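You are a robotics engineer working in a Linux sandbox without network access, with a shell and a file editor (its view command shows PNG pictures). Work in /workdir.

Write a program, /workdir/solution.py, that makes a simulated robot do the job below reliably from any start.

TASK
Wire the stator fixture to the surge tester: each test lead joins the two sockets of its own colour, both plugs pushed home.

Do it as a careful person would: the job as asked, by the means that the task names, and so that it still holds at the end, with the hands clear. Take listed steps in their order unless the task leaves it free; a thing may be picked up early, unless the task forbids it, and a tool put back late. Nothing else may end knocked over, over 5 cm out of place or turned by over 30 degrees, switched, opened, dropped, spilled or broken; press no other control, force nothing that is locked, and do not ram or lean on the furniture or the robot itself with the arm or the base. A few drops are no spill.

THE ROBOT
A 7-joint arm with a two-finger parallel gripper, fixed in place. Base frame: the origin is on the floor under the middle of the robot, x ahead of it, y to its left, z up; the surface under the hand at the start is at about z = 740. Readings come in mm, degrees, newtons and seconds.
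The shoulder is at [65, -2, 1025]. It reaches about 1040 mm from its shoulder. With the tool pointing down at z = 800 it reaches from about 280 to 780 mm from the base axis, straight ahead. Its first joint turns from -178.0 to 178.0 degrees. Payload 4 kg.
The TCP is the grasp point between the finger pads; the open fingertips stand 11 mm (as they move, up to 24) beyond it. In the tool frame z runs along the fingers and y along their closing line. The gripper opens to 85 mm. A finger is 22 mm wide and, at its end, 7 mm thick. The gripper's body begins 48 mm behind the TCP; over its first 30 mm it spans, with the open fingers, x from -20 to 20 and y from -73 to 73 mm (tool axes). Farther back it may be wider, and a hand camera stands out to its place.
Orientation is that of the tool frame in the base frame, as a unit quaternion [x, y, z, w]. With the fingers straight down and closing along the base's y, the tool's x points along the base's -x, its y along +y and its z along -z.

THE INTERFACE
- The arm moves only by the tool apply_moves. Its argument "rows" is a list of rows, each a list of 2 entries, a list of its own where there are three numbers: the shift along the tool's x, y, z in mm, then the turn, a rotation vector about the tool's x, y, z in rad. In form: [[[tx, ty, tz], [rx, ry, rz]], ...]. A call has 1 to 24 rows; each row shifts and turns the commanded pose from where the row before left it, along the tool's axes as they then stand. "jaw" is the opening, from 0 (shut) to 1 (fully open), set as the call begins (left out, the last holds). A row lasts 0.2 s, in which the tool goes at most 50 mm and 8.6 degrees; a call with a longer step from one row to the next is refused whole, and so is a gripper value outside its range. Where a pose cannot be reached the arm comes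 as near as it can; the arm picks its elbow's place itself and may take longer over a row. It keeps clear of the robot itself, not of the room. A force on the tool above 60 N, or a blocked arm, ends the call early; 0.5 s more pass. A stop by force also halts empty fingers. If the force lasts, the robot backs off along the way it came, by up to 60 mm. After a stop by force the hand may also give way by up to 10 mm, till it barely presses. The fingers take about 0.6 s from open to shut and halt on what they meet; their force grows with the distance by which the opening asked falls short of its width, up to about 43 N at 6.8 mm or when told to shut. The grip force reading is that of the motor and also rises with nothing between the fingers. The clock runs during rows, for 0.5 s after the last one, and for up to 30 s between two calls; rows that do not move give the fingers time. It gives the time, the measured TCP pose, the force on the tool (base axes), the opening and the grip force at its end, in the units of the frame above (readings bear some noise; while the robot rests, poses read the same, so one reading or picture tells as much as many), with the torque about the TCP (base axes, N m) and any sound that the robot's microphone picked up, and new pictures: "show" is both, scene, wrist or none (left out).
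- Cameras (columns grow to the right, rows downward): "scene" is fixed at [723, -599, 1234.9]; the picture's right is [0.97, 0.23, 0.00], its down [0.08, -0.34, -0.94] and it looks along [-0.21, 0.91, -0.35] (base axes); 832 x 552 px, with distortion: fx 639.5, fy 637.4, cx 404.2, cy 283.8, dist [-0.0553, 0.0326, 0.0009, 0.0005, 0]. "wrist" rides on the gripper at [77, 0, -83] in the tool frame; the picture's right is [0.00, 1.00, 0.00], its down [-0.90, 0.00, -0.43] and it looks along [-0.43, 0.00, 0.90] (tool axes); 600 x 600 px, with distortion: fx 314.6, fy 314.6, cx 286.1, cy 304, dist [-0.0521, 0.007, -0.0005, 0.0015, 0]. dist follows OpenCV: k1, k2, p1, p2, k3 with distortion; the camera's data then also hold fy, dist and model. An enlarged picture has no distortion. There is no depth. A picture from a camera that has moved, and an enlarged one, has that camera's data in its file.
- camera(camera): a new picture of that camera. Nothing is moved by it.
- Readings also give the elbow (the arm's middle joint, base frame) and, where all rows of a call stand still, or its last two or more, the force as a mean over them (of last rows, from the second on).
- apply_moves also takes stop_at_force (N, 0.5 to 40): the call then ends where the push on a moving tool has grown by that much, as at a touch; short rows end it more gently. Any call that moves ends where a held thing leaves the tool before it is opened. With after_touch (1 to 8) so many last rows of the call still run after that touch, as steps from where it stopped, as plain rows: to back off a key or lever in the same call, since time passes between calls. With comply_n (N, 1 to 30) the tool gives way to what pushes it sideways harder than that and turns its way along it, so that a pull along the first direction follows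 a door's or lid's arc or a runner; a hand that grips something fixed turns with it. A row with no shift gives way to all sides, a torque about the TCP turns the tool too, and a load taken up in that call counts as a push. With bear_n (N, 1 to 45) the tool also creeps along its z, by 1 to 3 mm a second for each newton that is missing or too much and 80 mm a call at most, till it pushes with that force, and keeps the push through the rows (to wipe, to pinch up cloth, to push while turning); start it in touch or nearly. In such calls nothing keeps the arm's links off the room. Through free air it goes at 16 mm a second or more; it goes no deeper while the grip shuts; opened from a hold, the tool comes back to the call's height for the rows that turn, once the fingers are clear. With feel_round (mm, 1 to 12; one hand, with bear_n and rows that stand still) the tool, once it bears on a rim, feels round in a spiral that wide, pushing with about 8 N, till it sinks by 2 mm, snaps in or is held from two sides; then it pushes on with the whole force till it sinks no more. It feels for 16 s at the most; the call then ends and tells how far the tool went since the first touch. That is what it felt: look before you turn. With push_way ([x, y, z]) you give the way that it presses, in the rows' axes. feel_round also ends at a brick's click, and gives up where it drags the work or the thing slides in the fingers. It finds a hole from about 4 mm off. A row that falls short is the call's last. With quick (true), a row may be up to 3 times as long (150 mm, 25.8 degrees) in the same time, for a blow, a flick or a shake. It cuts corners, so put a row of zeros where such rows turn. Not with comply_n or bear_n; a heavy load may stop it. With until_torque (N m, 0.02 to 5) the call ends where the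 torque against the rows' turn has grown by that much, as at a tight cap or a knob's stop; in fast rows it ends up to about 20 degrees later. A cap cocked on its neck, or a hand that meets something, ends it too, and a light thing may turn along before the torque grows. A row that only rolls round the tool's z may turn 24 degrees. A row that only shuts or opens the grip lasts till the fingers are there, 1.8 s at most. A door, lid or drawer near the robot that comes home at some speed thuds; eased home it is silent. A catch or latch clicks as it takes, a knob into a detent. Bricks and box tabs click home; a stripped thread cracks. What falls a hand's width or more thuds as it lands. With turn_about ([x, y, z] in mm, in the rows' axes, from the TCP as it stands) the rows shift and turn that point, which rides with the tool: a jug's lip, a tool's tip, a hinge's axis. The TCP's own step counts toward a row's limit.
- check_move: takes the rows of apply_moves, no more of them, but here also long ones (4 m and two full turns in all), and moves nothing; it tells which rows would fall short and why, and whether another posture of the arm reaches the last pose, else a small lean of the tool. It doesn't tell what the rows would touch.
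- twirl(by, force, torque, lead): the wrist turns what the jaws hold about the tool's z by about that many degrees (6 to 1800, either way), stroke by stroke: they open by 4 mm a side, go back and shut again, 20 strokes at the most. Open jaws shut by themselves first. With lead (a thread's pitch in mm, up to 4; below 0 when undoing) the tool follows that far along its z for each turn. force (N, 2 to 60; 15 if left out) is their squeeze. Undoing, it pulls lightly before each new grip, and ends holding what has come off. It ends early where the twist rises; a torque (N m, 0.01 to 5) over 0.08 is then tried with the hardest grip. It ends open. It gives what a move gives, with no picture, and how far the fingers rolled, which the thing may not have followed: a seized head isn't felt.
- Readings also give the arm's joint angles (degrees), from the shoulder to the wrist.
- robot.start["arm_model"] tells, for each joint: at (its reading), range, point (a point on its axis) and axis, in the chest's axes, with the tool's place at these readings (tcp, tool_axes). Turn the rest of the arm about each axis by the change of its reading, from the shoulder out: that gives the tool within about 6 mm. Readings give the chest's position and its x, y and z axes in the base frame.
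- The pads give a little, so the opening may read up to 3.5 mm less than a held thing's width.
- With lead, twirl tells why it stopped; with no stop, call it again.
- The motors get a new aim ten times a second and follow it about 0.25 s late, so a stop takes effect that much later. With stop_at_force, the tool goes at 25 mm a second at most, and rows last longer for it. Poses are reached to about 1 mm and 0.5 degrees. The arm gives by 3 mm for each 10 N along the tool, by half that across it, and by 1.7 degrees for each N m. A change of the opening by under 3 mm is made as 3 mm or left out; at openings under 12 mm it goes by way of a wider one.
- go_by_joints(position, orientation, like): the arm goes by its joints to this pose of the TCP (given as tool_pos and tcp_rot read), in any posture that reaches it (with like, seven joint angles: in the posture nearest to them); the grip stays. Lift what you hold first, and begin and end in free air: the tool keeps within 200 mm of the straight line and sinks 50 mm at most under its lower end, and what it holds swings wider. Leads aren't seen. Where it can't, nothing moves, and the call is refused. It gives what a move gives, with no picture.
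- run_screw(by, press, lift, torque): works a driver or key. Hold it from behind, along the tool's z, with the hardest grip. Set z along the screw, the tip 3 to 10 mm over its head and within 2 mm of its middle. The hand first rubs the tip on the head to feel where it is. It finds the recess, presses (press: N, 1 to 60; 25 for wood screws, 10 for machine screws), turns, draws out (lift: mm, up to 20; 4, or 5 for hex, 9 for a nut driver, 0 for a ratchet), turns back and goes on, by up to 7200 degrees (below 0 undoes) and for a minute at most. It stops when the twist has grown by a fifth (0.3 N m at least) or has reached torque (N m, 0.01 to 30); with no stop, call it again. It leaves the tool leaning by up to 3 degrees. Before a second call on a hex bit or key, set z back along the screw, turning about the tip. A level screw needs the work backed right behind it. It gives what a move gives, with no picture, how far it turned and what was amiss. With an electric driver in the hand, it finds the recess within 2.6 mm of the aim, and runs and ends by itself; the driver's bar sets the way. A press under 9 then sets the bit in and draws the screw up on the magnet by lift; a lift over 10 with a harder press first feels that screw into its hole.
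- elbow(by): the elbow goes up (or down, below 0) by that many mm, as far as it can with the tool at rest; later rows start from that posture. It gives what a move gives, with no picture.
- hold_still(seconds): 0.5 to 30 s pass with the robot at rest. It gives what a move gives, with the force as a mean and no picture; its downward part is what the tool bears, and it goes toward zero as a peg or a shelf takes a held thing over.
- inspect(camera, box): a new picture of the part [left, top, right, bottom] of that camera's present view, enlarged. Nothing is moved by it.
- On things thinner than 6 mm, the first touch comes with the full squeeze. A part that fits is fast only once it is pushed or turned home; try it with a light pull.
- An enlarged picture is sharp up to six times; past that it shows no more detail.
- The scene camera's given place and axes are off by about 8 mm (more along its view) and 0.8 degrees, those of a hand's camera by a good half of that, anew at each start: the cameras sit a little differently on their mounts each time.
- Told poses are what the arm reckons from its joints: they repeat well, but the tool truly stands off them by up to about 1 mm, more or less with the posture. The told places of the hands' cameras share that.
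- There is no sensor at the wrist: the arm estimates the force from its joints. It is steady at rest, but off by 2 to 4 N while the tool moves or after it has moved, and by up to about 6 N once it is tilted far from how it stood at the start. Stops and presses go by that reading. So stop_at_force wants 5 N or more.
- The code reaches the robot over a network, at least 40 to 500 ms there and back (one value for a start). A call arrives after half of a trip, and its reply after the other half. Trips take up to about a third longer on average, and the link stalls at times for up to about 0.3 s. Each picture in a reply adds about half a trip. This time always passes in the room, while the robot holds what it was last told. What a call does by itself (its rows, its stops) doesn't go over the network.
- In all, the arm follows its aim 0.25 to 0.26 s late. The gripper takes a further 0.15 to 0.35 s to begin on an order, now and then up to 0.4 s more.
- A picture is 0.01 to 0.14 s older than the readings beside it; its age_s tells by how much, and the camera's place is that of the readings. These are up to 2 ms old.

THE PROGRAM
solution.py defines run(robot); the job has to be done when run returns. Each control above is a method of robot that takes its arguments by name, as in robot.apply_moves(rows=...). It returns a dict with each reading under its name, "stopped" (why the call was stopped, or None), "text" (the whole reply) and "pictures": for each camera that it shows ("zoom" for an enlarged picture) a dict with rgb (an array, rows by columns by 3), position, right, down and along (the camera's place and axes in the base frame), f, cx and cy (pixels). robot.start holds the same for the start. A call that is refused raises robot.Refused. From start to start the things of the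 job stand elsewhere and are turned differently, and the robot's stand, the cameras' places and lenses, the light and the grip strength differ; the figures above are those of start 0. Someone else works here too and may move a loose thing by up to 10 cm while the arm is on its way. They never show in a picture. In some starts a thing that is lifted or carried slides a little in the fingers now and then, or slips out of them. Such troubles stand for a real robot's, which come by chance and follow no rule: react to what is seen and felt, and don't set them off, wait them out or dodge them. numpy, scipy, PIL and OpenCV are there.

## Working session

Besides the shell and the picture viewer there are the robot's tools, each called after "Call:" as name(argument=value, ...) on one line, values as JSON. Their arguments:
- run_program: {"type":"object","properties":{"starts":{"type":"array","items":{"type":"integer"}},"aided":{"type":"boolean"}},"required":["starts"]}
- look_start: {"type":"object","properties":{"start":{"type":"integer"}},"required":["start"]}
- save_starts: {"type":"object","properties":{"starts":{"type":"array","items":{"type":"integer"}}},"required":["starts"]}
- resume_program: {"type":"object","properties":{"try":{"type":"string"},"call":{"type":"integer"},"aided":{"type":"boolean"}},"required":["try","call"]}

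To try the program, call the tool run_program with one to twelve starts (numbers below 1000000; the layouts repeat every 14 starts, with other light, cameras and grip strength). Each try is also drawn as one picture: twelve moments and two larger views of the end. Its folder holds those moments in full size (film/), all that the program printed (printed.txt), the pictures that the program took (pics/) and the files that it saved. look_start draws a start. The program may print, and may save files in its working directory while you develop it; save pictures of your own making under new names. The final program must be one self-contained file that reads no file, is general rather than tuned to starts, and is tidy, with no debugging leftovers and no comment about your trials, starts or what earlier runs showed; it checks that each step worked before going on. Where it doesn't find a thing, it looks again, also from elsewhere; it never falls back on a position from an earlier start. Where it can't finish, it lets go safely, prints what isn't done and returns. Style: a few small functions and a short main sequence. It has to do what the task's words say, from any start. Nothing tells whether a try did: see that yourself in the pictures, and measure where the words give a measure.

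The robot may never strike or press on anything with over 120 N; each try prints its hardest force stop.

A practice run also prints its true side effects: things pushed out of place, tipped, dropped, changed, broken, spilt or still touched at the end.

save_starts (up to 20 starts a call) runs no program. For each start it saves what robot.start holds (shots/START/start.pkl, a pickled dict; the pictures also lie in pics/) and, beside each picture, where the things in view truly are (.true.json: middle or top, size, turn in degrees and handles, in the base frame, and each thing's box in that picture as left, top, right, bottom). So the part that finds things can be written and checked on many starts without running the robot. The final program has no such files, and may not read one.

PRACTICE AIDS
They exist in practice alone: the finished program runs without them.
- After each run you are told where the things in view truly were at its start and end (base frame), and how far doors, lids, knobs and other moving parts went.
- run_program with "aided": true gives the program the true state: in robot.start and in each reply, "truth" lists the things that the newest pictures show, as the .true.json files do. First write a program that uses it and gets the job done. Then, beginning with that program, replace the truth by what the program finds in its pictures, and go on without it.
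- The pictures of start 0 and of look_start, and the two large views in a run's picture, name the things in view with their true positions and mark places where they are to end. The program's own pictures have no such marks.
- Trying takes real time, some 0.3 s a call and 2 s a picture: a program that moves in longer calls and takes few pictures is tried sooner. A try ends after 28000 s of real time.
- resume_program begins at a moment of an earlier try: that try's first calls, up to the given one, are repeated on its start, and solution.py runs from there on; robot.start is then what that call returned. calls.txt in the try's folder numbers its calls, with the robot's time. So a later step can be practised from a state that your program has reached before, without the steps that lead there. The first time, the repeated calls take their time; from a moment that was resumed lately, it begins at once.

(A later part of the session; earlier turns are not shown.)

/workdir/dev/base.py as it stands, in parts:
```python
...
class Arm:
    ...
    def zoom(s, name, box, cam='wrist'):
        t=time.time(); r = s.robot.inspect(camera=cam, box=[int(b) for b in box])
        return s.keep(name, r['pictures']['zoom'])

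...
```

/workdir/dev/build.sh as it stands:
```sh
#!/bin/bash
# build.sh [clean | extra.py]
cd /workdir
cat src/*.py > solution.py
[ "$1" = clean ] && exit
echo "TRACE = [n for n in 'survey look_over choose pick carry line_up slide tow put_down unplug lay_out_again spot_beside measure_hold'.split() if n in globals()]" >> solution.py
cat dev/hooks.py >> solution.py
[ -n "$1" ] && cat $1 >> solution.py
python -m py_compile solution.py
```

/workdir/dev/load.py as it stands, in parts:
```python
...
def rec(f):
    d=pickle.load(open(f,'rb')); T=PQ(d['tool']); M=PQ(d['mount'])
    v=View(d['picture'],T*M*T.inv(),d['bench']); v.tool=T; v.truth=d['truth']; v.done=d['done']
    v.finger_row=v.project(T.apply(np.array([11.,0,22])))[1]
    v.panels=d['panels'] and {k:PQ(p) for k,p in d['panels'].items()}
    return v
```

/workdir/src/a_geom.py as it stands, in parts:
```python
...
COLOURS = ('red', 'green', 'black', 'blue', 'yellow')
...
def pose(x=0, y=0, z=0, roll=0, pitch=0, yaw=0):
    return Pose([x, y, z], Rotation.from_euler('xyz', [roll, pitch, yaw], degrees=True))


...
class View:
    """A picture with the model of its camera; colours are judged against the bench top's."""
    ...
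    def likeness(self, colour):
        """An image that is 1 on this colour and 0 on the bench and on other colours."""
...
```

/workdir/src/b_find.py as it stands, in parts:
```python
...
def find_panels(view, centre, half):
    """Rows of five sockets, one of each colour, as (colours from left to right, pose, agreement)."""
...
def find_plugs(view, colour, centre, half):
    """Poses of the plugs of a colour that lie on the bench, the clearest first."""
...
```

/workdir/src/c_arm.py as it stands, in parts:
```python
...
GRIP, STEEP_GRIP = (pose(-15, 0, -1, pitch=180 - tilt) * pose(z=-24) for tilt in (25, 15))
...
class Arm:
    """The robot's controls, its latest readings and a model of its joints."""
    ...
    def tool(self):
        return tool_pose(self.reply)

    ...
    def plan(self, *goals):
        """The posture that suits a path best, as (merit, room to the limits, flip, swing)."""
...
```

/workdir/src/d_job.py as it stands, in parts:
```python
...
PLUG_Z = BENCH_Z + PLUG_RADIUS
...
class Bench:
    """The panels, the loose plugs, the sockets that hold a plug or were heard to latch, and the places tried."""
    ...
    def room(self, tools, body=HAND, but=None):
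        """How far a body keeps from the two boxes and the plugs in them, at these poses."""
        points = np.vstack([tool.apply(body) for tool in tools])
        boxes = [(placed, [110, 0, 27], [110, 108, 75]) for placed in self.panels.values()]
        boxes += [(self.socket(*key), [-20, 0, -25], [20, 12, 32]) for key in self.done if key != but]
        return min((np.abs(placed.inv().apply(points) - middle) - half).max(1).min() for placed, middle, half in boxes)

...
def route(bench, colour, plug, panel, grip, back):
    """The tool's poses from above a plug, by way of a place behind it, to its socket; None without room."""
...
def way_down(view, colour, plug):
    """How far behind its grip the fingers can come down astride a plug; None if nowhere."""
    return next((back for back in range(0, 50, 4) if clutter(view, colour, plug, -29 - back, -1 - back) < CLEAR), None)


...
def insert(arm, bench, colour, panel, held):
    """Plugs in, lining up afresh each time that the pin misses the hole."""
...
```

```bash
cd /workdir && cat /sys/fs/cgroup/memory.max /sys/fs/cgroup/memory.peak /sys/fs/cgroup/memory.events 2>&1 | head -12; free -m; nproc; df -h /workdir | tail -1; du -sh runs; for s in 028_start304 028_start321; do tail -1 runs/$s/log.txt | cut -c1-120; ls -l --time-style=full-iso runs/$s/log.txt runs/$s/p001*.pkl | awk '{print $7,$9}'; done; ls -l --time-style=full-iso runs/032_start412/{log.txt,calls.txt,film.png} | awk '{print $7,$9}'
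cat > /tmp/t.py <<'E'
import sys,resource; sys.path.insert(0,'/workdir/dev')
from load import *
rss=lambda: resource.getrusage(resource.RUSAGE_SELF).ru_maxrss//1024
print('base',rss())
for i,f in enumerate(sorted(glob.glob('/workdir/runs/032_start412/p0*.pkl'))):
    v=rec(f)
    if 'hover' in f:
        c=np.r_[v.tool.place[:2],PLUG_Z]
        if i<4: find_panels(v,np.r_[c[:2],788.],500)
        for k in COLOURS: find_plugs(v,k,c,280)
    else: v.likeness('red')
    if i%8==0: print(i,rss(),end='; ')
print(rss())
E
python /tmp/t.py
```

```text
cat: /sys/fs/cgroup/memory.max: No such file or directory
cat: /sys/fs/cgroup/memory.peak: No such file or directory
cat: /sys/fs/cgroup/memory.events: No such file or directory
               total        used        free      shared  buff/cache   available
Mem:            3984         370        2622          13        1229        3614
Swap:              0           0           0
2
/dev/vda        252G  9.6G   72G  12% /
8.2G	runs
 594.5 c326 PIC p053_carry
04:34:32.914255676 runs/028_start304/log.txt
04:13:18.397552425 runs/028_start304/p001_hover.pkl
 600.0 c313 PIC p044_hover
04:36:13.254259908 runs/028_start321/log.txt
04:11:11.182196554 runs/028_start321/p001_hover.pkl
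00:00:00.000000000 runs/032_start412/calls.txt
00:00:00.000000000 runs/032_start412/film.png
06:14:35.862508871 runs/032_start412/log.txt
base 93
0 142; 8 193; 16 263; 24 335; 32 406; 40 486; 48 565; 601
```

```bash
cd /workdir && for d in runs/032_start*; do echo -n "${d: -3} snaps $(grep -c 'HEARD snap' $d/log.txt) pops $(grep -c 'HEARD pop' $d/log.txt) thuds $(grep -c 'HEARD.*thud' $d/log.txt) left $(grep -c 'held thing left' $d/log.txt) stops $(grep -c 'STOP.*force' $d/log.txt) maxout "; grep seats $d/log.txt | tail -2 | grep -o ':-\?[0-9.]*' | tr -d : | sort -g | tail -1; done; grep "PIC.*_pick" runs/032_start406/log.txt | awk '$1>495 && $1<890 {printf "%s:%s ", $1, $4}'; echo; grep "slide\|seats" runs/032_start406/log.txt | awk '$1>600 && $1<700' | cut -c1-160
```

```text
406 snaps 11 pops 1 thuds 0 left 2 stops 0 maxout 2.00
407 snaps 11 pops 1 thuds 0 left 1 stops 0 maxout 1.00
409 snaps 10 pops 0 thuds 0 left 0 stops 0 maxout 1.50
411 snaps 10 pops 0 thuds 0 left 0 stops 0 maxout 1.00
412 snaps 9 pops 0 thuds 0 left 0 stops 0 maxout 1.50
414 snaps 11 pops 1 thuds 0 left 1 stops 0 maxout 1.00
415 snaps 11 pops 1 thuds 0 left 0 stops 0 maxout 0.50
416 snaps 11 pops 1 thuds 0 left 0 stops 0 maxout 1.50
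417 snaps 10 pops 0 thuds 0 left 0 stops 0 maxout 1.50
419 snaps 11 pops 1 thuds 0 left 0 stops 0 maxout 0.50
426 snaps 11 pops 1 thuds 0 left 0 stops 0 maxout 1.50
428 snaps 11 pops 1 thuds 0 left 0 stops 0 maxout 1.50
499.5:p049_pick 542.7:p055_pick 664.5:p066_pick 740.1:p070_pick 820.1:p074_pick 846.6:p080_pick 872.4:p086_pick 
 606.9 c415 slide  <713.9 270.2 788.9|-0.0 -0.0 48.8> <-13.4 0.3 29.9|-179.6 -18.8 -180.0> 1.50 -> [False 1.54 20.59] J 
 621.0 c424 seats T {red:2.00 yellow:None blue:None black:1.00 green:0.00} [green red black]
 624.7 c428 seats F {blue:None red:0.50 yellow:None green:2.00 black:0.50} [red black]
 641.9 c439 slide  <714.0 270.3 787.8|-0.0 -0.0 48.5> <-14.1 0.6 29.3|179.9 -24.9 -179.9> 1.50 -> [True -1.67 3.34] J 
 655.9 c446 seats F {blue:None red:0.00 yellow:None green:1.50 black:0.50} [green red black]
```

```bash
cd /workdir && python - <<'E'
import cv2,numpy as np,glob
t=[]
for n in (49,74,86):
    f=glob.glob('runs/032_start406/p%03d_*.jpg'%n)[0]
    im=cv2.imread(f); im=np.clip(im*(150/max(60,np.percentile(im,70))),0,255).astype(np.uint8)
    t.append(cv2.resize(im[::-1,::-1],(400,400)))
cv2.imwrite('v/m.png',np.hstack(t))
E
awk '($1>495 && $1<513) || ($1>870 && $1<885)' runs/032_start406/log.txt | cut -c1-140; grep -c "lay_out_again" runs/032_start406/log.txt; grep " pick  " runs/032_start406/log.txt | awk '$1>500' | cut -c1-70
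```

```text
 496.1 c347   elbow None 110.78 [18.90 48.20 -70.50 89.50 -152.00 -57.30 46.00]
 498.1 c347 travel -> None J [19, 48, -70, 90, -152, -57, 46]
 499.5 c349 PIC p049_pick
 499.5 c349   fit <1.8 -0.3 0.0|-0.0 0.1 -2.5> [0.77, 0.56]
 499.5 c349   fit <-2.1 3.0 0.0|0.0 0.0 6.0> [0.29, 0.25]
 499.5 c349   fit <-0.0 -0.0 0.0|-0.0 0.1 -0.0> [0.79, 0.56]
 511.7 c352 pick SETBACK the fingers do not hold the barrel <227.1 489.3 767.2|179.6 24.6 -50.5> [26.90 59.40 -51.10 101.90 -139.80 -29.40 3
 872.4 c576 PIC p086_pick
 872.4 c576   fit <-3.7 0.6 0.0|-0.0 -0.2 2.0> [0.92, 0.56]
 872.4 c576   fit <-0.7 0.8 -0.2|-0.0 0.2 0.5> [0.92, 0.69]
 872.4 c576   fit <-3.4 0.3 -0.1|-0.0 -0.1 1.0> [0.5, 0.15]
 872.4 c576   fit <-2.4 1.3 0.0|-0.0 0.0 2.1> [0.6, 0.21]
 872.4 c576   fit <-4.6 -3.7 0.1|-0.0 0.1 -3.5> [0.44, 0.38]
 872.4 c576   fit <-1.0 -0.0 0.0|-0.0 -0.2 -0.0> [0.92, 0.67]
 883.1 c581 pick SETBACK the fingers do not hold the barrel <238.4 532.8 767.8|180.0 25.3 -112.4> [36.80 62.80 -59.70 108.70 -79.60 -47.80 -
1
 549.8 c380 pick   green <191.5 524.7 746.5|-0.0 -0.0 143.8> <-25.1 0.
 671.7 c457 pick   yellow <859.9 147.8 746.4|-0.0 0.2 7.7> <-25.1 0.0 
 745.5 c500 pick   yellow <808.4 85.2 746.5|0.0 0.0 -5.3> <-25.1 0.0 2
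 922.4 c607 pick   blue <275.8 590.1 746.5|0.0 0.1 52.1> <-25.1 0.0 20
 999.8 c654 pick   blue <314.5 457.9 746.5|0.0 -0.0 132.0> <-25.1 0.0 
```

View /workdir/v/m.png

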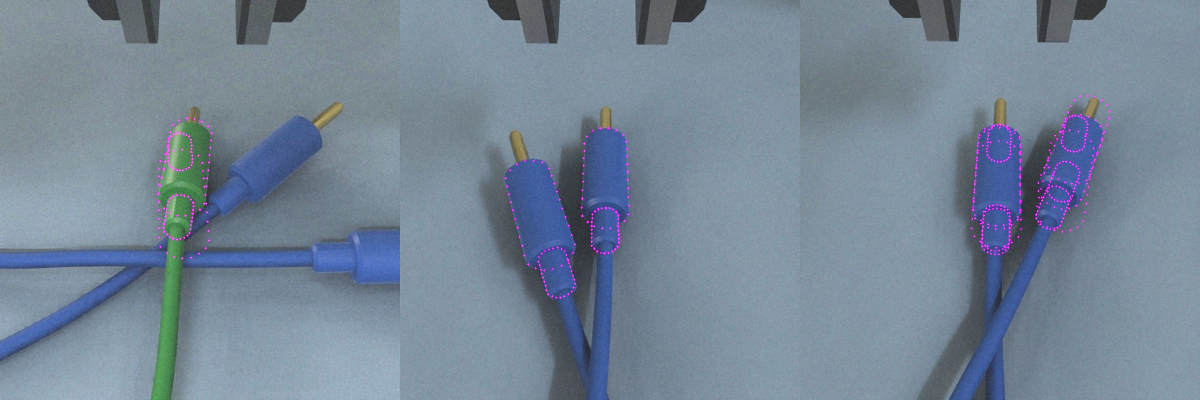

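```bash
cd /workdir && dev/build.sh clean && python -m py_compile solution.py && wc -l solution.py && awk 'length>120' solution.py | wc -l; grep -n -i "open(\|pickle\|truth\|note(\|start [0-9]\|trial\|debug\|imwrite" solution.py; python -m pyflakes solution.py 2>&1 | head; python - <<'E'
import ast,re
s=open('/workdir/solution.py').read(); t=ast.parse(s)
for n in ast.walk(t):
    if isinstance(n,(ast.FunctionDef,ast.ClassDef)) and not n.name.startswith('__') and len(re.findall(r'\b'+n.name+r'\b',s))<2: print('unused',n.name)
    if isinstance(n,ast.FunctionDef) and n.end_lineno-n.lineno>24: print('long',n.name,n.end_lineno-n.lineno)
E
grep -n "#" solution.py | grep -v "# -----" | cut -c1-150; cp solution.py dev/solution_033.py
```

```text
1048 solution.py
0
python3.13: No module named pyflakes
unused run
14:# log(red / green) + i log(blue / green), taken against the bench top
20:SUNK = 2.0  # how far a barrel that is home goes in past the socket's disc
21:CELL = 2.0  # the grain of top views
224:# A panel's x axis points into it at the middle socket; a plug's runs from the barrel's front along the pin.
340:# The tool on a plug: leaning forward, with the camera behind; the steeper grip reaches nearer to the robot.
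343:MAST = np.array([-60.0, 170.0])  # the post on the robot's stand, which the elbow has to miss
510:GUARD = 12  # N: a move near the things stops at this push
511:CLEAR = 12  # square mm of other leads that a free plug may show
512:CAUGHT = -9  # from this depth on, a socket holds the pin
513:# Corners of the hand's bulk in the tool's axes: fingers, linkages, body, camera and the box opposite it.
```

Call:
run_program(starts=[5012,5013,5014,5016,5018,5019,5020,5021,5022,5023,5024,5025])

```text
start 5012: the program ran to its end; ended at 966 s after 663 calls; force stops 0; side effects: none; picture: runs/033_start5012/film.png
truly, at the start (base frame, mm): blue test lead middle [242.0, 443.0, 744.0]; blue test plug middle [260.0, 560.0, 746.0], turned -23.0 degrees; blue test plug middle [315.0, 536.0, 746.0], turned -23.0 degrees; green test lead middle [259.0, 373.0, 744.0]; green test plug middle [354.0, 443.0, 747.0], turned -68.0 degrees; green test plug middle [376.0, 388.0, 746.0], turned -68.0 degrees; red test lead middle [381.0, 233.0, 743.0]; red test plug middle [421.0, 344.0, 746.0], turned -34.0 degrees; red test plug middle [470.0, 310.0, 746.0], turned -34.0 degrees; black test lead middle [530.0, 119.0, 743.0]; black test plug middle [598.0, 215.0, 746.0], turned -50.0 degrees; black test plug middle [637.0, 169.0, 746.0], turned -50.0 degrees; yellow test lead middle [736.0, 99.0, 743.0]; yellow test plug middle [845.0, 145.0, 746.0], turned -82.0 degrees; yellow test plug middle [853.0, 86.0, 746.0], turned -82.0 degrees; surge tester middle [529.0, 482.0, 815.0], turned -45.0 degrees
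truly, at the end (base frame, mm): blue test lead middle [511.0, 318.0, 773.0]; blue test plug middle [623.0, 330.0, 788.0], turned 138.0 degrees; blue test plug middle [482.0, 432.0, 788.0], turned 137.0 degrees; green test lead middle [565.0, 258.0, 775.0]; green test plug middle [705.0, 260.0, 788.0], turned -42.0 degrees; green test plug middle [534.0, 382.0, 788.0], turned -43.0 degrees; red test lead middle [489.0, 334.0, 765.0]; red test plug middle [429.0, 481.0, 788.0], turned -43.0 degrees; red test plug middle [651.0, 307.0, 788.0], turned -42.0 degrees; black test lead middle [570.0, 260.0, 764.0]; black test plug middle [508.0, 407.0, 788.0], turned -43.0 degrees; black test plug middle [732.0, 236.0, 788.0], turned -42.0 degrees; yellow test lead middle [518.0, 313.0, 776.0]; yellow test plug middle [678.0, 283.0, 788.0], turned -42.0 degrees; yellow test plug middle [455.0, 456.0, 788.0], turned -43.0 degrees; surge tester middle [531.0, 484.0, 815.0], turned -43.0 degrees
Trying again: the move was cut short.
Trying again: the plug does not lie as it was seen.
Trying again: the plug does not lie as it was seen.

start 5013: the program ran to its end; ended at 729 s after 512 calls; force stops 0; side effects: none; picture: runs/033_start5013/film.png
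truly, at the start (base frame, mm): blue test lead middle [86.0, 441.0, 744.0]; blue test plug middle [125.0, 557.0, 746.0], turned -30.0 degrees; blue test plug middle [174.0, 513.0, 746.0], turned -36.0 degrees; green test lead middle [149.0, 446.0, 743.0]; green test plug middle [254.0, 498.0, 746.0], turned -80.0 degrees; green test plug middle [269.0, 440.0, 746.0], turned -75.0 degrees; red test lead middle [279.0, 286.0, 743.0]; red test plug middle [348.0, 381.0, 746.0], turned -51.0 degrees; red test plug middle [386.0, 335.0, 746.0], turned -51.0 degrees; black test lead middle [422.0, 103.0, 744.0]; black test plug middle [481.0, 212.0, 746.0], turned -41.0 degrees; black test plug middle [517.0, 163.0, 746.0], turned -37.0 degrees; yellow test lead middle [420.0, 37.0, 743.0]; yellow test plug middle [527.0, 89.0, 747.0], turned -78.0 degrees; yellow test plug middle [531.0, 47.0, 746.0], turned -68.0 degrees
truly, at the end (base frame, mm): blue test lead middle [384.0, 355.0, 775.0]; blue test plug middle [515.0, 377.0, 788.0], turned -59.0 degrees; blue test plug middle [375.0, 468.0, 788.0], turned -43.0 degrees; green test lead middle [440.0, 301.0, 774.0]; green test plug middle [427.0, 418.0, 788.0], turned 136.0 degrees; green test plug middle [573.0, 286.0, 788.0], turned -58.0 degrees; red test lead middle [368.0, 372.0, 764.0]; red test plug middle [323.0, 517.0, 788.0], turned -43.0 degrees; red test plug middle [535.0, 347.0, 788.0], turned -58.0 degrees; black test lead middle [449.0, 310.0, 773.0]; black test plug middle [592.0, 256.0, 788.0], turned -58.0 degrees; black test plug middle [401.0, 442.0, 788.0], turned -43.0 degrees; yellow test lead middle [394.0, 344.0, 769.0]; yellow test plug middle [554.0, 317.0, 788.0], turned -58.0 degrees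; yellow test plug middle [349.0, 492.0, 788.0], turned -43.0 degrees; stator fixture middle [656.0, 381.0, 781.0], turned -58.0 degrees

start 5014: the program ran to its end; ended at 733 s after 467 calls; force stops 0; side effects: none; picture: runs/033_start5014/film.png
truly, at the start (base frame, mm): blue test lead middle [175.0, 506.0, 743.0]; blue test plug middle [238.0, 605.0, 746.0], turned -47.0 degrees; blue test plug middle [279.0, 561.0, 746.0], turned -47.0 degrees; green test lead middle [251.0, 372.0, 743.0]; green test plug middle [273.0, 488.0, 746.0], turned -26.0 degrees; green test plug middle [327.0, 462.0, 746.0], turned -26.0 degrees; red test lead middle [276.0, 268.0, 743.0]; red test plug middle [357.0, 354.0, 746.0], turned -58.0 degrees; red test plug middle [389.0, 303.0, 746.0], turned -58.0 degrees; black test lead middle [499.0, -20.0, 744.0]; black test plug middle [472.0, 95.0, 746.0], turned 2.0 degrees; black test plug middle [532.0, 93.0, 747.0], turned -9.0 degrees; yellow test lead middle [534.0, -18.0, 744.0]; yellow test plug middle [631.0, 50.0, 746.0], turned -69.0 degrees; yellow test plug middle [650.0, -6.0, 746.0], turned -67.0 degrees
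truly, at the end (base frame, mm): blue test lead middle [442.0, 284.0, 774.0]; blue test plug middle [569.0, 305.0, 788.0], turned -57.0 degrees; blue test plug middle [443.0, 397.0, 788.0], turned -45.0 degrees; green test lead middle [489.0, 243.0, 773.0]; green test plug middle [628.0, 215.0, 788.0], turned -58.0 degrees; green test plug middle [493.0, 345.0, 788.0], turned -45.0 degrees; red test lead middle [426.0, 301.0, 765.0]; red test plug middle [392.0, 448.0, 788.0], turned -45.0 degrees; red test plug middle [589.0, 275.0, 788.0], turned -57.0 degrees; black test lead middle [490.0, 218.0, 765.0]; black test plug middle [469.0, 371.0, 788.0], turned -45.0 degrees; black test plug middle [648.0, 185.0, 788.0], turned -57.0 degrees; yellow test lead middle [466.0, 284.0, 780.0]; yellow test plug middle [418.0, 421.0, 788.0], turned -44.0 degrees; yellow test plug middle [609.0, 245.0, 788.0], turned -58.0 degrees; stator fixture middle [710.0, 311.0, 781.0], turned -57.0 degrees

start 5016: the program ran to its end; ended at 758 s after 514 calls; force stops 0; side effects: none; picture: runs/033_start5016/film.png
truly, at the start (base frame, mm): blue test lead middle [135.0, 632.0, 743.0]; blue test plug middle [241.0, 684.0, 746.0], turned -79.0 degrees; blue test plug middle [253.0, 625.0, 746.0], turned -79.0 degrees; green test lead middle [228.0, 335.0, 743.0]; green test plug middle [235.0, 454.0, 746.0], turned -18.0 degrees; green test plug middle [292.0, 435.0, 746.0], turned -18.0 degrees; red test lead middle [323.0, 277.0, 743.0]; red test plug middle [380.0, 379.0, 746.0], turned -43.0 degrees; red test plug middle [425.0, 338.0, 746.0], turned -43.0 degrees; black test lead middle [376.0, 207.0, 743.0]; black test plug middle [468.0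, 282.0, 746.0], turned -67.0 degrees; black test plug middle [492.0, 227.0, 746.0], turned -67.0 degrees; yellow test lead middle [662.0, 54.0, 743.0]; yellow test plug middle [653.0, 172.0, 746.0], turned -11.0 degrees; yellow test plug middle [712.0, 161.0, 746.0], turned -11.0 degrees
truly, at the end (base frame, mm): blue test lead middle [359.0, 344.0, 775.0]; blue test plug middle [482.0, 353.0, 788.0], turned -46.0 degrees; blue test plug middle [373.0, 467.0, 788.0], turned -44.0 degrees; green test lead middle [431.0, 290.0, 768.0]; green test plug middle [557.0, 276.0, 788.0], turned -46.0 degrees; green test plug middle [425.0, 417.0, 788.0], turned -44.0 degrees; red test lead middle [354.0, 362.0, 764.0]; red test plug middle [322.0, 518.0, 788.0], turned -44.0 degrees; red test plug middle [507.0, 327.0, 788.0], turned -46.0 degrees; black test lead middle [429.0, 285.0, 766.0]; black test plug middle [399.0, 442.0, 788.0], turned -44.0 degrees; black test plug middle [582.0, 250.0, 788.0], turned -46.0 degrees; yellow test lead middle [385.0, 341.0, 778.0]; yellow test plug middle [532.0, 301.0, 788.0], turned -46.0 degrees; yellow test plug middle [348.0, 493.0, 788.0], turned -44.0 degrees; surge tester middle [423.0, 518.0, 815.0], turned -44.0 degrees

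start 5018: the program ran to its end; ended at 920 s after 538 calls; force stops 0; side effects: none; picture: runs/033_start5018/film.png
truly, at the start (base frame, mm): blue test lead middle [161.0, 407.0, 741.0]; blue test plug middle [208.0, 514.0, 746.0], turned -39.0 degrees; blue test plug middle [256.0, 477.0, 747.0], turned -40.0 degrees; green test lead middle [244.0, 467.0, 751.0]; green test plug middle [316.0, 563.0, 746.0], turned -73.0 degrees; green test plug middle [334.0, 506.0, 746.0], turned -73.0 degrees; red test lead middle [325.0, 384.0, 743.0]; red test plug middle [388.0, 483.0, 746.0], turned -47.0 degrees; red test plug middle [429.0, 439.0, 746.0], turned -47.0 degrees; black test lead middle [417.0, 218.0, 743.0]; black test plug middle [452.0, 331.0, 746.0], turned -32.0 degrees; black test plug middle [503.0, 299.0, 746.0], turned -32.0 degrees; yellow test lead middle [583.0, 19.0, 743.0]; yellow test plug middle [605.0, 136.0, 746.0], turned -25.0 degrees; yellow test plug middle [659.0, 110.0, 746.0], turned -25.0 degrees
truly, at the end (base frame, mm): blue test lead middle [436.0, 409.0, 781.0]; blue test plug middle [443.0, 538.0, 788.0], turned -45.0 degrees; blue test plug middle [541.0, 402.0, 788.0], turned -47.0 degrees; green test lead middle [498.0, 356.0, 779.0]; green test plug middle [615.0, 323.0, 788.0], turned -47.0 degrees; green test plug middle [494.0, 487.0, 788.0], turned -44.0 degrees; red test lead middle [420.0, 429.0, 763.0]; red test plug middle [393.0, 589.0, 788.0], turned -44.0 degrees; red test plug middle [565.0, 375.0, 788.0], turned -47.0 degrees; black test lead middle [493.0, 348.0, 764.0]; black test plug middle [469.0, 512.0, 788.0], turned -45.0 degrees; black test plug middle [639.0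, 297.0, 788.0], turned -47.0 degrees; yellow test lead middle [452.0, 406.0, 774.0]; yellow test plug middle [590.0, 349.0, 788.0], turned -47.0 degrees; yellow test plug middle [417.0, 563.0, 788.0], turned -44.0 degrees; stator fixture middle [678.0, 432.0, 781.0], turned -47.0 degrees

start 5019: the program ran to its end; ended at 659 s after 453 calls; force stops 0; side effects: none; picture: runs/033_start5019/film.png
truly, at the start (base frame, mm): blue test lead middle [286.0, 517.0, 743.0]; blue test plug middle [329.0, 627.0, 746.0], turned -36.0 degrees; blue test plug middle [377.0, 592.0, 746.0], turned -36.0 degrees; green test lead middle [282.0, 386.0, 743.0]; green test plug middle [339.0, 490.0, 746.0], turned -44.0 degrees; green test plug middle [383.0, 448.0, 746.0], turned -44.0 degrees; red test lead middle [422.0, 218.0, 743.0]; red test plug middle [470.0, 325.0, 746.0], turned -39.0 degrees; red test plug middle [517.0, 288.0, 746.0], turned -39.0 degrees; black test lead middle [521.0, 41.0, 743.0]; black test plug middle [595.0, 133.0, 746.0], turned -53.0 degrees; black test plug middle [631.0, 85.0, 746.0], turned -53.0 degrees; yellow test lead middle [646.0, -12.0, 743.0]; yellow test plug middle [730.0, 71.0, 746.0], turned -60.0 degrees; yellow test plug middle [760.0, 19.0, 746.0], turned -60.0 degrees; surge tester middle [564.0, 447.0, 815.0], turned -45.0 degrees
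truly, at the end (base frame, mm): blue test lead middle [503.0, 273.0, 776.0]; blue test plug middle [631.0, 267.0, 788.0], turned -55.0 degrees; blue test plug middle [514.0, 397.0, 788.0], turned -45.0 degrees; green test lead middle [564.0, 211.0, 774.0]; green test plug middle [694.0, 179.0, 788.0], turned -55.0 degrees; green test plug middle [565.0, 345.0, 788.0], turned -44.0 degrees; red test lead middle [496.0, 289.0, 764.0]; red test plug middle [463.0, 447.0, 788.0], turned -44.0 degrees; red test plug middle [652.0, 238.0, 788.0], turned -54.0 degrees; black test lead middle [564.0, 208.0, 765.0]; black test plug middle [540.0, 371.0, 788.0], turned -44.0 degrees; black test plug middle [716.0, 151.0, 788.0], turned -54.0 degrees; yellow test lead middle [524.0, 266.0, 775.0]; yellow test plug middle [674.0, 209.0, 788.0], turned -54.0 degrees; yellow test plug middle [489.0, 422.0, 788.0], turned -45.0 degrees; stator fixture middle [772.0, 280.0, 781.0], turned -54.0 degrees

start 5020: the program ran to its end; ended at 940 s after 599 calls; force stops 0; side effects: none; picture: runs/033_start5020/film.png
truly, at the start (base frame, mm): blue test lead middle [212.0, 641.0, 743.0]; blue test plug middle [298.0, 722.0, 746.0], turned -62.0 degrees; blue test plug middle [327.0, 669.0, 746.0], turned -62.0 degrees; green test lead middle [269.0, 400.0, 743.0]; green test plug middle [339.0, 496.0, 746.0], turned -51.0 degrees; green test plug middle [377.0, 449.0, 746.0], turned -51.0 degrees; red test lead middle [360.0, 364.0, 743.0]; red test plug middle [448.0, 443.0, 746.0], turned -63.0 degrees; red test plug middle [475.0, 389.0, 746.0], turned -63.0 degrees; black test lead middle [524.0, 126.0, 743.0]; black test plug middle [528.0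, 244.0, 746.0], turned -17.0 degrees; black test plug middle [586.0, 227.0, 746.0], turned -17.0 degrees; yellow test lead middle [685.0, 154.0, 743.0]; yellow test plug middle [793.0, 203.0, 746.0], turned -80.0 degrees; yellow test plug middle [803.0, 143.0, 746.0], turned -80.0 degrees
truly, at the end (base frame, mm): blue test lead middle [473.0, 393.0, 774.0]; blue test plug middle [599.0, 419.0, 788.0], turned -64.0 degrees; blue test plug middle [479.0, 503.0, 788.0], turned -45.0 degrees; green test lead middle [526.0, 344.0, 769.0]; green test plug middle [530.0, 452.0, 788.0], turned -45.0 degrees; green test plug middle [646.0, 322.0, 788.0], turned -64.0 degrees; red test lead middle [459.0, 404.0, 763.0]; red test plug middle [428.0, 553.0, 788.0], turned -44.0 degrees; red test plug middle [615.0, 387.0, 788.0], turned -64.0 degrees; black test lead middle [521.0, 338.0, 774.0]; black test plug middle [663.0, 290.0, 788.0], turned -64.0 degrees; black test plug middle [504.0, 477.0, 788.0], turned -44.0 degrees; yellow test lead middle [481.0, 389.0, 779.0]; yellow test plug middle [631.0, 355.0, 788.0], turned -64.0 degrees; yellow test plug middle [453.0, 528.0, 788.0], turned -45.0 degrees; surge tester middle [529.0, 553.0, 815.0], turned -45.0 degrees
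Trying again: the move was cut short.
Trying again: the move was cut short.

start 5021: the program ran to its end; ended at 1357 s after 778 calls; force stops 0; side effects: none; picture: runs/033_start5021/film.png
truly, at the start (base frame, mm): blue test lead middle [387.0, 186.0, 743.0]; blue test plug middle [501.0, 216.0, 746.0], turned -90.0 degrees; blue test plug middle [501.0, 156.0, 746.0], turned -90.0 degrees; green test lead middle [373.0, -34.0, 743.0]; green test plug middle [470.0, 32.0, 746.0], turned -70.0 degrees; green test plug middle [490.0, -24.0, 746.0], turned -70.0 degrees; red test lead middle [328.0, -58.0, 744.0]; red test plug middle [444.0, -73.0, 747.0], turned -112.0 degrees; red test plug middle [420.0, -135.0, 746.0], turned -115.0 degrees; black test lead middle [368.0, -354.0, 743.0]; black test plug middle [486.0, -357.0, 746.0], turned -107.0 degrees; black test plug middle [469.0, -415.0, 746.0], turned -107.0 degrees; yellow test lead middle [356.0, -463.0, 743.0]; yellow test plug middle [471.0, -489.0, 746.0], turned -118.0 degrees; yellow test plug middle [444.0, -542.0, 746.0], turned -118.0 degrees; stator fixture middle [685.0, -348.0, 781.0], turned -99.0 degrees
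truly, at the end (base frame, mm): blue test lead middle [468.0, -175.0, 779.0]; blue test plug middle [577.0, -257.0, 788.0], turned -100.0 degrees; blue test plug middle [544.0, -83.0, 788.0], turned -90.0 degrees; green test lead middle [476.0, -259.0, 778.0]; green test plug middle [544.0, -155.0, 788.0], turned -90.0 degrees; green test plug middle [559.0, -364.0, 788.0], turned 80.0 degrees; red test lead middle [475.0, -152.0, 768.0]; red test plug middle [544.0, -12.0, 788.0], turned -89.0 degrees; red test plug middle [571.0, -293.0, 788.0], turned -100.0 degrees; black test lead middle [474.0, -256.0, 769.0]; black test plug middle [554.0, -399.0, 788.0], turned -100.0 degrees; black test plug middle [544.0, -119.0, 788.0], turned -90.0 degrees; yellow test lead middle [478.0, -188.0, 785.0]; yellow test plug middle [566.0, -328.0, 788.0], turned -100.0 degrees; yellow test plug middle [544.0, -47.0, 788.0], turned -89.0 degrees; stator fixture middle [685.0, -348.0, 781.0], turned -99.0 degrees

start 5022: the program ran to its end; ended at 860 s after 586 calls; force stops 0; side effects: none; picture: runs/033_start5022/film.png
truly, at the start (base frame, mm): blue test lead middle [141.0, 578.0, 743.0]; blue test plug middle [195.0, 683.0, 746.0], turned -42.0 degrees; blue test plug middle [240.0, 642.0, 746.0], turned -42.0 degrees; green test lead middle [192.0, 410.0, 743.0]; green test plug middle [236.0, 520.0, 746.0], turned -37.0 degrees; green test plug middle [284.0, 484.0, 746.0], turned -37.0 degrees; red test lead middle [310.0, 304.0, 743.0]; red test plug middle [321.0, 421.0, 746.0], turned -20.0 degrees; red test plug middle [378.0, 401.0, 746.0], turned -20.0 degrees; black test lead middle [383.0, 151.0, 743.0]; black test plug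 middle [485.0, 212.0, 746.0], turned -74.0 degrees; black test plug middle [501.0, 154.0, 746.0], turned -74.0 degrees; yellow test lead middle [483.0, 87.0, 743.0]; yellow test plug middle [578.0, 158.0, 746.0], turned -68.0 degrees; yellow test plug middle [600.0, 103.0, 746.0], turned -68.0 degrees
truly, at the end (base frame, mm): blue test lead middle [368.0, 345.0, 782.0]; blue test plug middle [496.0, 359.0, 788.0], turned -53.0 degrees; blue test plug middle [372.0, 467.0, 788.0], turned -45.0 degrees; green test lead middle [442.0, 292.0, 778.0]; green test plug middle [423.0, 416.0, 788.0], turned -45.0 degrees; green test plug middle [563.0, 273.0, 788.0], turned 128.0 degrees; red test lead middle [358.0, 366.0, 766.0]; red test plug middle [322.0, 518.0, 788.0], turned -44.0 degrees; red test plug middle [518.0, 330.0, 788.0], turned -53.0 degrees; black test lead middle [435.0, 294.0, 770.0]; black test plug middle [584.0, 245.0, 788.0], turned -53.0 degrees; black test plug middle [398.0, 442.0, 788.0], turned -45.0 degrees; yellow test lead middle [388.0, 344.0, 786.0]; yellow test plug middle [540.0, 301.0, 788.0], turned -53.0 degrees; yellow test plug middle [347.0, 493.0, 788.0], turned -44.0 degrees; surge tester middle [423.0, 518.0, 815.0], turned -45.0 degrees

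start 5023: the program ran to its end; ended at 907 s after 572 calls; force stops 0; side effects: none; picture: runs/033_start5023/film.png
truly, at the start (base frame, mm): blue test lead middle [421.0, 35.0, 743.0]; blue test plug middle [532.0, 74.0, 746.0], turned -86.0 degrees; blue test plug middle [537.0, 14.0, 746.0], turned -86.0 degrees; green test lead middle [330.0, -27.0, 743.0]; green test plug middle [447.0, -40.0, 746.0], turned -111.0 degrees; green test plug middle [426.0, -96.0, 746.0], turned -111.0 degrees; red test lead middle [392.0, -249.0, 743.0]; red test plug middle [487.0, -180.0, 746.0], turned -69.0 degrees; red test plug middle [509.0, -236.0, 746.0], turned -69.0 degrees; black test lead middle [325.0, -342.0, 743.0]; black test plug middle [430.0, -287.0, 746.0], turned -77.0 degrees; black test plug middle [443.0, -345.0, 746.0], turned -77.0 degrees; yellow test lead middle [237.0, -501.0, 740.0]; yellow test plug middle [352.0, -477.0, 746.0], turned -93.0 degrees; yellow test plug middle [349.0, -537.0, 746.0], turned -93.0 degrees
truly, at the end (base frame, mm): blue test lead middle [499.0, -231.0, 778.0]; blue test plug middle [609.0, -297.0, 788.0], turned 70.0 degrees; blue test plug middle [545.0, -135.0, 788.0], turned -88.0 degrees; green test lead middle [481.0, -303.0, 765.0]; green test plug middle [573.0, -399.0, 788.0], turned -110.0 degrees; green test plug middle [546.0, -207.0, 788.0], turned -88.0 degrees; red test lead middle [486.0, -198.0, 765.0]; red test plug middle [544.0, -63.0, 788.0], turned -89.0 degrees; red test plug middle [597.0, -331.0, 788.0], turned -110.0 degrees; black test lead middle [464.0, -296.0, 764.0]; black test plug middle [546.0, -171.0, 788.0], turned -89.0 degrees; black test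 plug middle [560.0, -433.0, 788.0], turned -110.0 degrees; yellow test lead middle [483.0, -230.0, 776.0]; yellow test plug middle [585.0, -365.0, 788.0], turned -110.0 degrees; yellow test plug middle [544.0, -99.0, 788.0], turned -89.0 degrees; surge tester middle [617.0, -133.0, 815.0], turned -89.0 degrees
Trying again: the plug has slid too far in the fingers.

start 5024: the program ran to its end; ended at 867 s after 520 calls; force stops 0; side effects: none; picture: runs/033_start5024/film.png
truly, at the start (base frame, mm): blue test lead middle [251.0, 542.0, 743.0]; blue test plug middle [354.0, 598.0, 746.0], turned -76.0 degrees; blue test plug middle [369.0, 540.0, 746.0], turned -76.0 degrees; green test lead middle [278.0, 251.0, 743.0]; green test plug middle [346.0, 348.0, 746.0], turned -50.0 degrees; green test plug middle [384.0, 302.0, 746.0], turned -50.0 degrees; red test lead middle [423.0, 157.0, 743.0]; red test plug middle [454.0, 271.0, 746.0], turned -30.0 degrees; red test plug middle [506.0, 241.0, 746.0], turned -30.0 degrees; black test lead middle [592.0, 15.0, 743.0]; black test plug middle [665.0, 108.0, 746.0], turned -53.0 degrees; black test plug middle [701.0, 61.0, 746.0], turned -53.0 degrees; yellow test lead middle [596.0, -182.0, 741.0]; yellow test plug middle [651.0, -78.0, 746.0], turned -43.0 degrees; yellow test plug middle [695.0, -118.0, 746.0], turned -43.0 degrees
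truly, at the end (base frame, mm): blue test lead middle [512.0, 218.0, 779.0]; blue test plug middle [641.0, 247.0, 788.0], turned -60.0 degrees; blue test plug middle [514.0, 326.0, 788.0], turned -45.0 degrees; green test lead middle [563.0, 158.0, 780.0]; green test plug middle [697.0, 155.0, 788.0], turned -60.0 degrees; green test plug middle [565.0, 275.0, 788.0], turned -45.0 degrees; red test lead middle [495.0, 235.0, 765.0]; red test plug middle [463.0, 377.0, 788.0], turned -44.0 degrees; red test plug middle [659.0, 217.0, 788.0], turned -59.0 degrees; black test lead middle [572.0, 163.0, 769.0]; black test plug middle [715.0, 124.0, 788.0], turned -60.0 degrees; black test plug middle [539.0, 300.0, 788.0], turned -44.0 degrees; yellow test lead middle [526.0, 202.0, 779.0]; yellow test plug middle [679.0, 186.0, 788.0], turned -59.0 degrees; yellow test plug middle [489.0, 351.0, 788.0], turned -44.0 degrees; surge tester middle [564.0, 377.0, 815.0], turned -45.0 degrees

start 5025: the program ran to its end; ended at 807 s after 519 calls; force stops 0; side effects: none; picture: runs/033_start5025/film.png
truly, at the start (base frame, mm): blue test lead middle [122.0, 511.0, 743.0]; blue test plug middle [193.0, 605.0, 746.0], turned -52.0 degrees; blue test plug middle [230.0, 558.0, 746.0], turned -52.0 degrees; green test lead middle [176.0, 385.0, 743.0]; green test plug middle [239.0, 485.0, 746.0], turned -47.0 degrees; green test plug middle [280.0, 441.0, 746.0], turned -47.0 degrees; red test lead middle [235.0, 251.0, 743.0]; red test plug middle [304.0, 352.0, 746.0], turned -48.0 degrees; red test plug middle [341.0, 298.0, 746.0], turned -49.0 degrees; black test lead middle [368.0, 223.0, 743.0]; black test plug middle [428.0,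 325.0, 746.0], turned -40.0 degrees; black test plug middle [467.0, 284.0, 746.0], turned -46.0 degrees; yellow test lead middle [624.0, 171.0, 743.0]; yellow test plug middle [730.0, 224.0, 746.0], turned -78.0 degrees; yellow test plug middle [742.0, 165.0, 746.0], turned -79.0 degrees
truly, at the end (base frame, mm): blue test lead middle [400.0, 360.0, 777.0]; blue test plug middle [533.0, 393.0, 788.0], turned -48.0 degrees; blue test plug middle [373.0, 467.0, 788.0], turned -45.0 degrees; green test lead middle [473.0, 312.0, 772.0]; green test plug middle [424.0, 416.0, 788.0], turned -45.0 degrees; green test plug middle [606.0, 313.0, 788.0], turned 131.0 degrees; red test lead middle [386.0, 379.0, 771.0]; red test plug middle [322.0, 518.0, 788.0], turned -45.0 degrees; red test plug middle [557.0, 367.0, 788.0], turned -48.0 degrees; black test lead middle [460.0, 303.0, 764.0]; black test plug middle [398.0, 442.0, 788.0], turned -44.0 degrees; black test plug middle [629.0, 286.0, 788.0], turned -48.0 degrees; yellow test lead middle [413.0, 357.0, 778.0]; yellow test plug middle [581.0, 340.0, 788.0], turned -48.0 degrees; yellow test plug middle [347.0, 493.0, 788.0], turned -45.0 degrees; stator fixture middle [671.0, 421.0, 781.0], turned -48.0 degrees
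```

```bash
cd /workdir; ls runs/033_start5021/pics | grep png | tr '\n' ' ' | sed 's/.png//g; s/_wrist/w/g; s/_zoom/Z/g' | cut -c1-900; echo; python - <<'E'
import cv2,numpy as np,glob
t=[]
for d in sorted(glob.glob('runs/033_start*')):
    for f in sorted(glob.glob(d+'/pics/*zoom.png'),key=lambda f:int(f.split('/')[-1].split('_')[0]))[-2:]:
        im=cv2.imread(f)[::-1,::-1].astype(float); im=np.clip(im*(150/max(60,np.percentile(im,70))),0,255).astype(np.uint8)
        im=cv2.resize(im[170:470],(380,190),interpolation=cv2.INTER_AREA); cv2.putText(im,d[-4:],(3,14),0,.5,(0,255,255),1); t.append(im)
cv2.imwrite('v/m.png',np.vstack([np.hstack(t[i:i+4]) for i in range(0,24,4)]))
E
head -3 runs/033_start5020/calls.txt; grep -v "apply_moves$\|camera$\|inspect$\|check_move$\|elbow$\|go_by_joints$" runs/033_start50{12,20,23}/calls.txt | head
```

```text
000_scene 000w 003w 009w 014w 018w 021w 025w 030Z 041w 043Z 081w 087Z 094w 096Z 131w 135Z 145w 147Z 183w 187Z 195w 197Z 232w 236Z 243w 245Z 280w 283w 287w 291w 296w 314w 317Z 350w 353w 357w 362w 380w 382Z 416w 419w 422w 426w 443w 445Z 478w 481w 484w 490w 510w 512Z 543w 547w 550w 555w 574w 576Z 609w 613Z 619w 621Z 654w 658Z 667w 669Z 700w 704Z 713w 715Z 747w 751Z 758w 760Z 792w 796Z 802w 804Z 832w 833Z 836w 837Z 

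1 0.2 s check_move
2 1.9 s apply_moves
3 2.1 s camera
```

View /workdir/v/m.png

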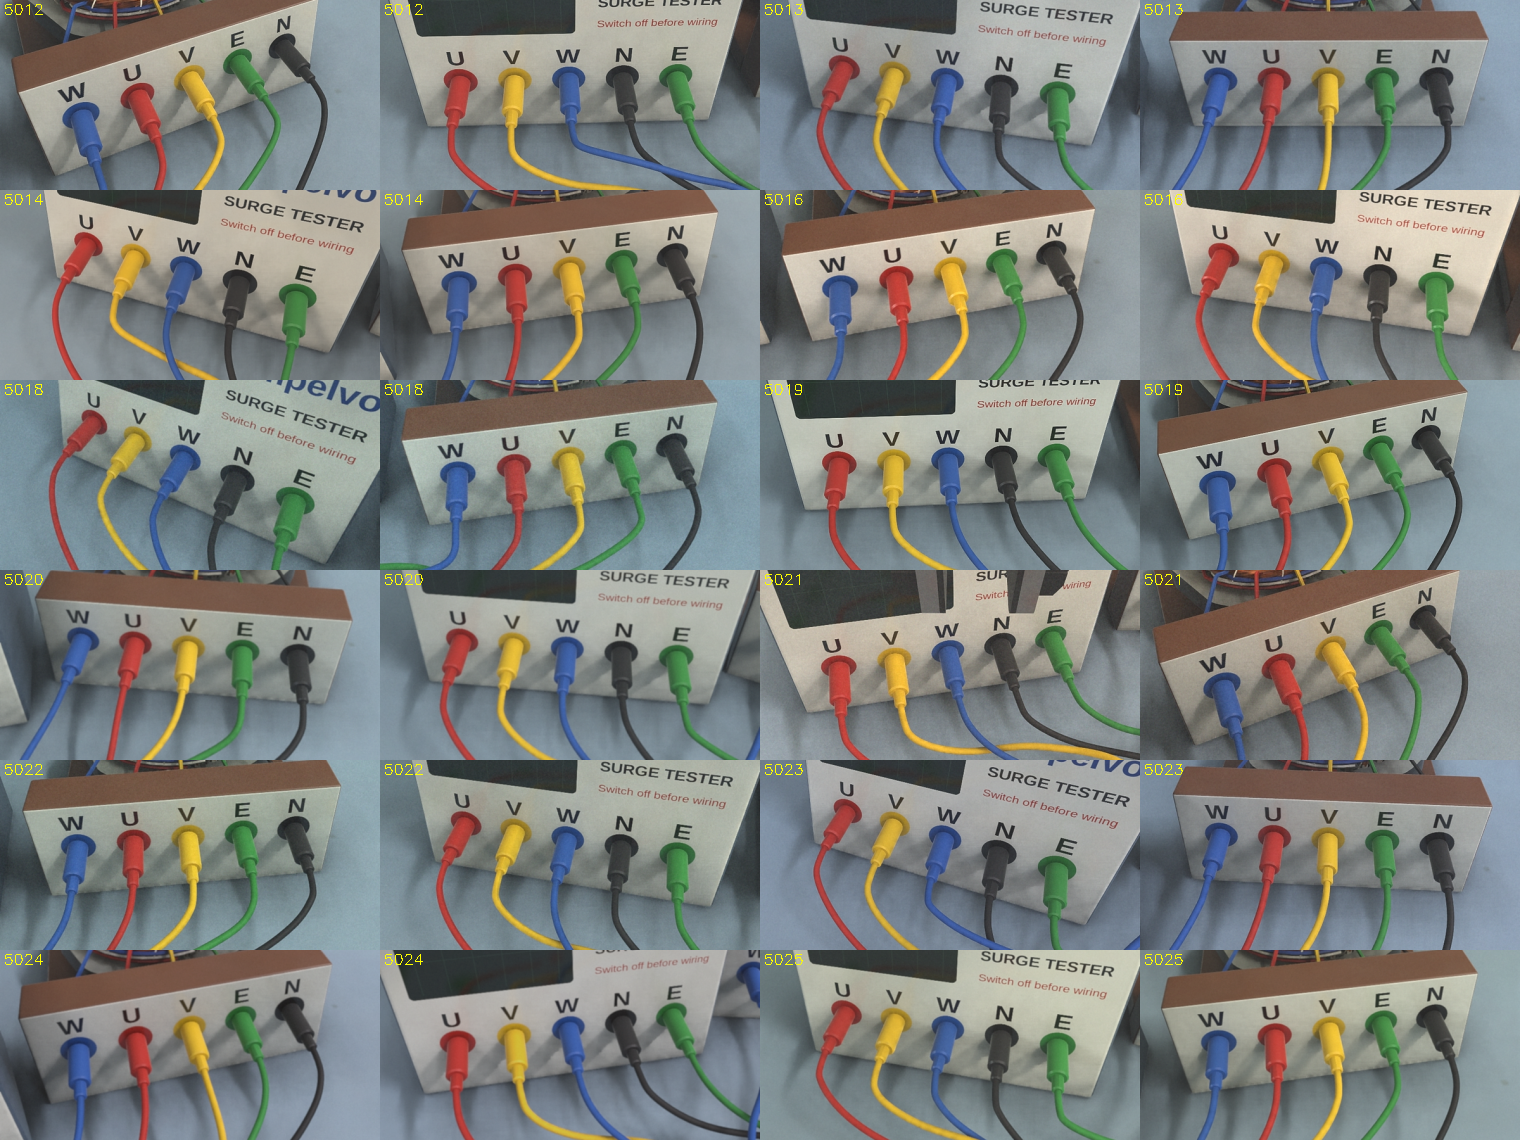

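```bash
cd /workdir && python - <<'E'
import cv2,numpy as np
t=[]
for n in (280,350,416,478,543,609):
    im=cv2.imread(f'runs/033_start5021/pics/{n}_wrist.png')[:430][::-1,::-1].astype(float); im=np.clip(im*(150/max(60,np.percentile(im,70))),0,255).astype(np.uint8)
    im=cv2.resize(im,(420,300),interpolation=cv2.INTER_AREA); cv2.putText(im,str(n),(3,14),0,.5,(0,255,255),1); t.append(im)
cv2.imwrite('v/m.png',np.vstack([np.hstack(t[:3]),np.hstack(t[3:])]))
E
```

```text
(no output)
```

View /workdir/v/m.png

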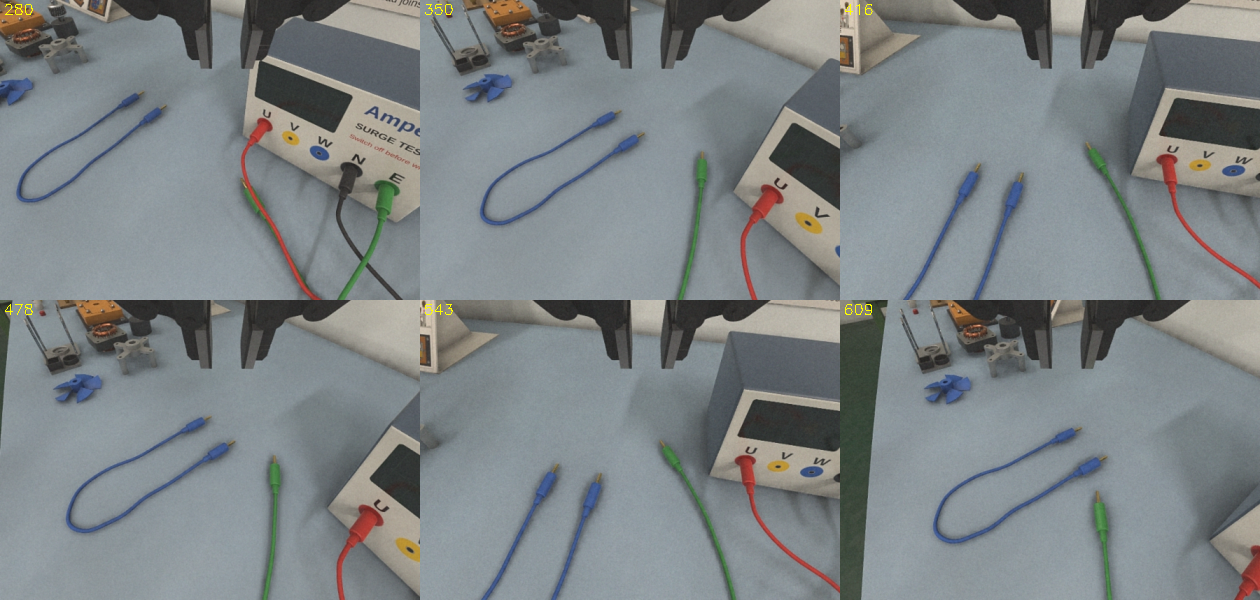

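```bash
cd /workdir && cat > /tmp/t.py <<'E'
import sys,json,types; sys.path.insert(0,'/workdir/dev')
from load import *
st=pickle.load(open('/workdir/shots/9/start.pkl','rb'))
arm=Arm(types.SimpleNamespace(start=st,Refused=Exception))
T,F=('red','yellow','blue','black','green'),('blue','red','yellow','green','black')
b=Bench({T:pose(557,-83,788),F:pose(579,-330.5,788,yaw=-9.5)}); b.done={(T,'red'),(F,'red'),(T,'black'),(F,'black'),(T,'green')}
for n in (350,416,478,543,609):
    p=json.load(open(f'/workdir/runs/033_start5021/pics/{n}_wrist.json')); p['rgb']=cv2.imread(f'/workdir/runs/033_start5021/pics/{n}_wrist.png')[...,::-1]
    v=View(p); v.finger_row=365
    for pl in find_plugs(v,'green',np.array([520,80,PLUG_Z]),280)[:1]:
        out=[]
        for g in (GRIP,STEEP_GRIP):
            r=route(b,'green',pl,F,g,0); out+=[round(b.room([pl*g])), r and round(arm.plan(*r)[1])]
        print(n,pl.place.round(),round(pl.heading),way_down(v,'green',pl),out)
E
python /tmp/t.py; grep -h "spot_beside" runs/03[2]_start*/log.txt runs/028_start*/log.txt | wc -l;  for d in runs/028_start* runs/032_start*; do echo -n "$(grep -c ' lay_out_again' $d/log.txt) "; done
```

```text
350 [558.  66. 746.] 36 0 [-5, None, -16, None]
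416 [578.  69. 746.] 36 0 [-23, None, -26, None]
478 [548.  91. 746.] 44 0 [-4, None, -2, None]
543 [583.  77. 746.] 38 0 [-27, None, -28, None]
609 [481. 109. 746.] 61 0 [28, 19, 34, 24]
18
1 0 1 1 1 1 0 1 0 1 1 1 1 1 0 0 0 1 1 1 0 1 1 1 
```

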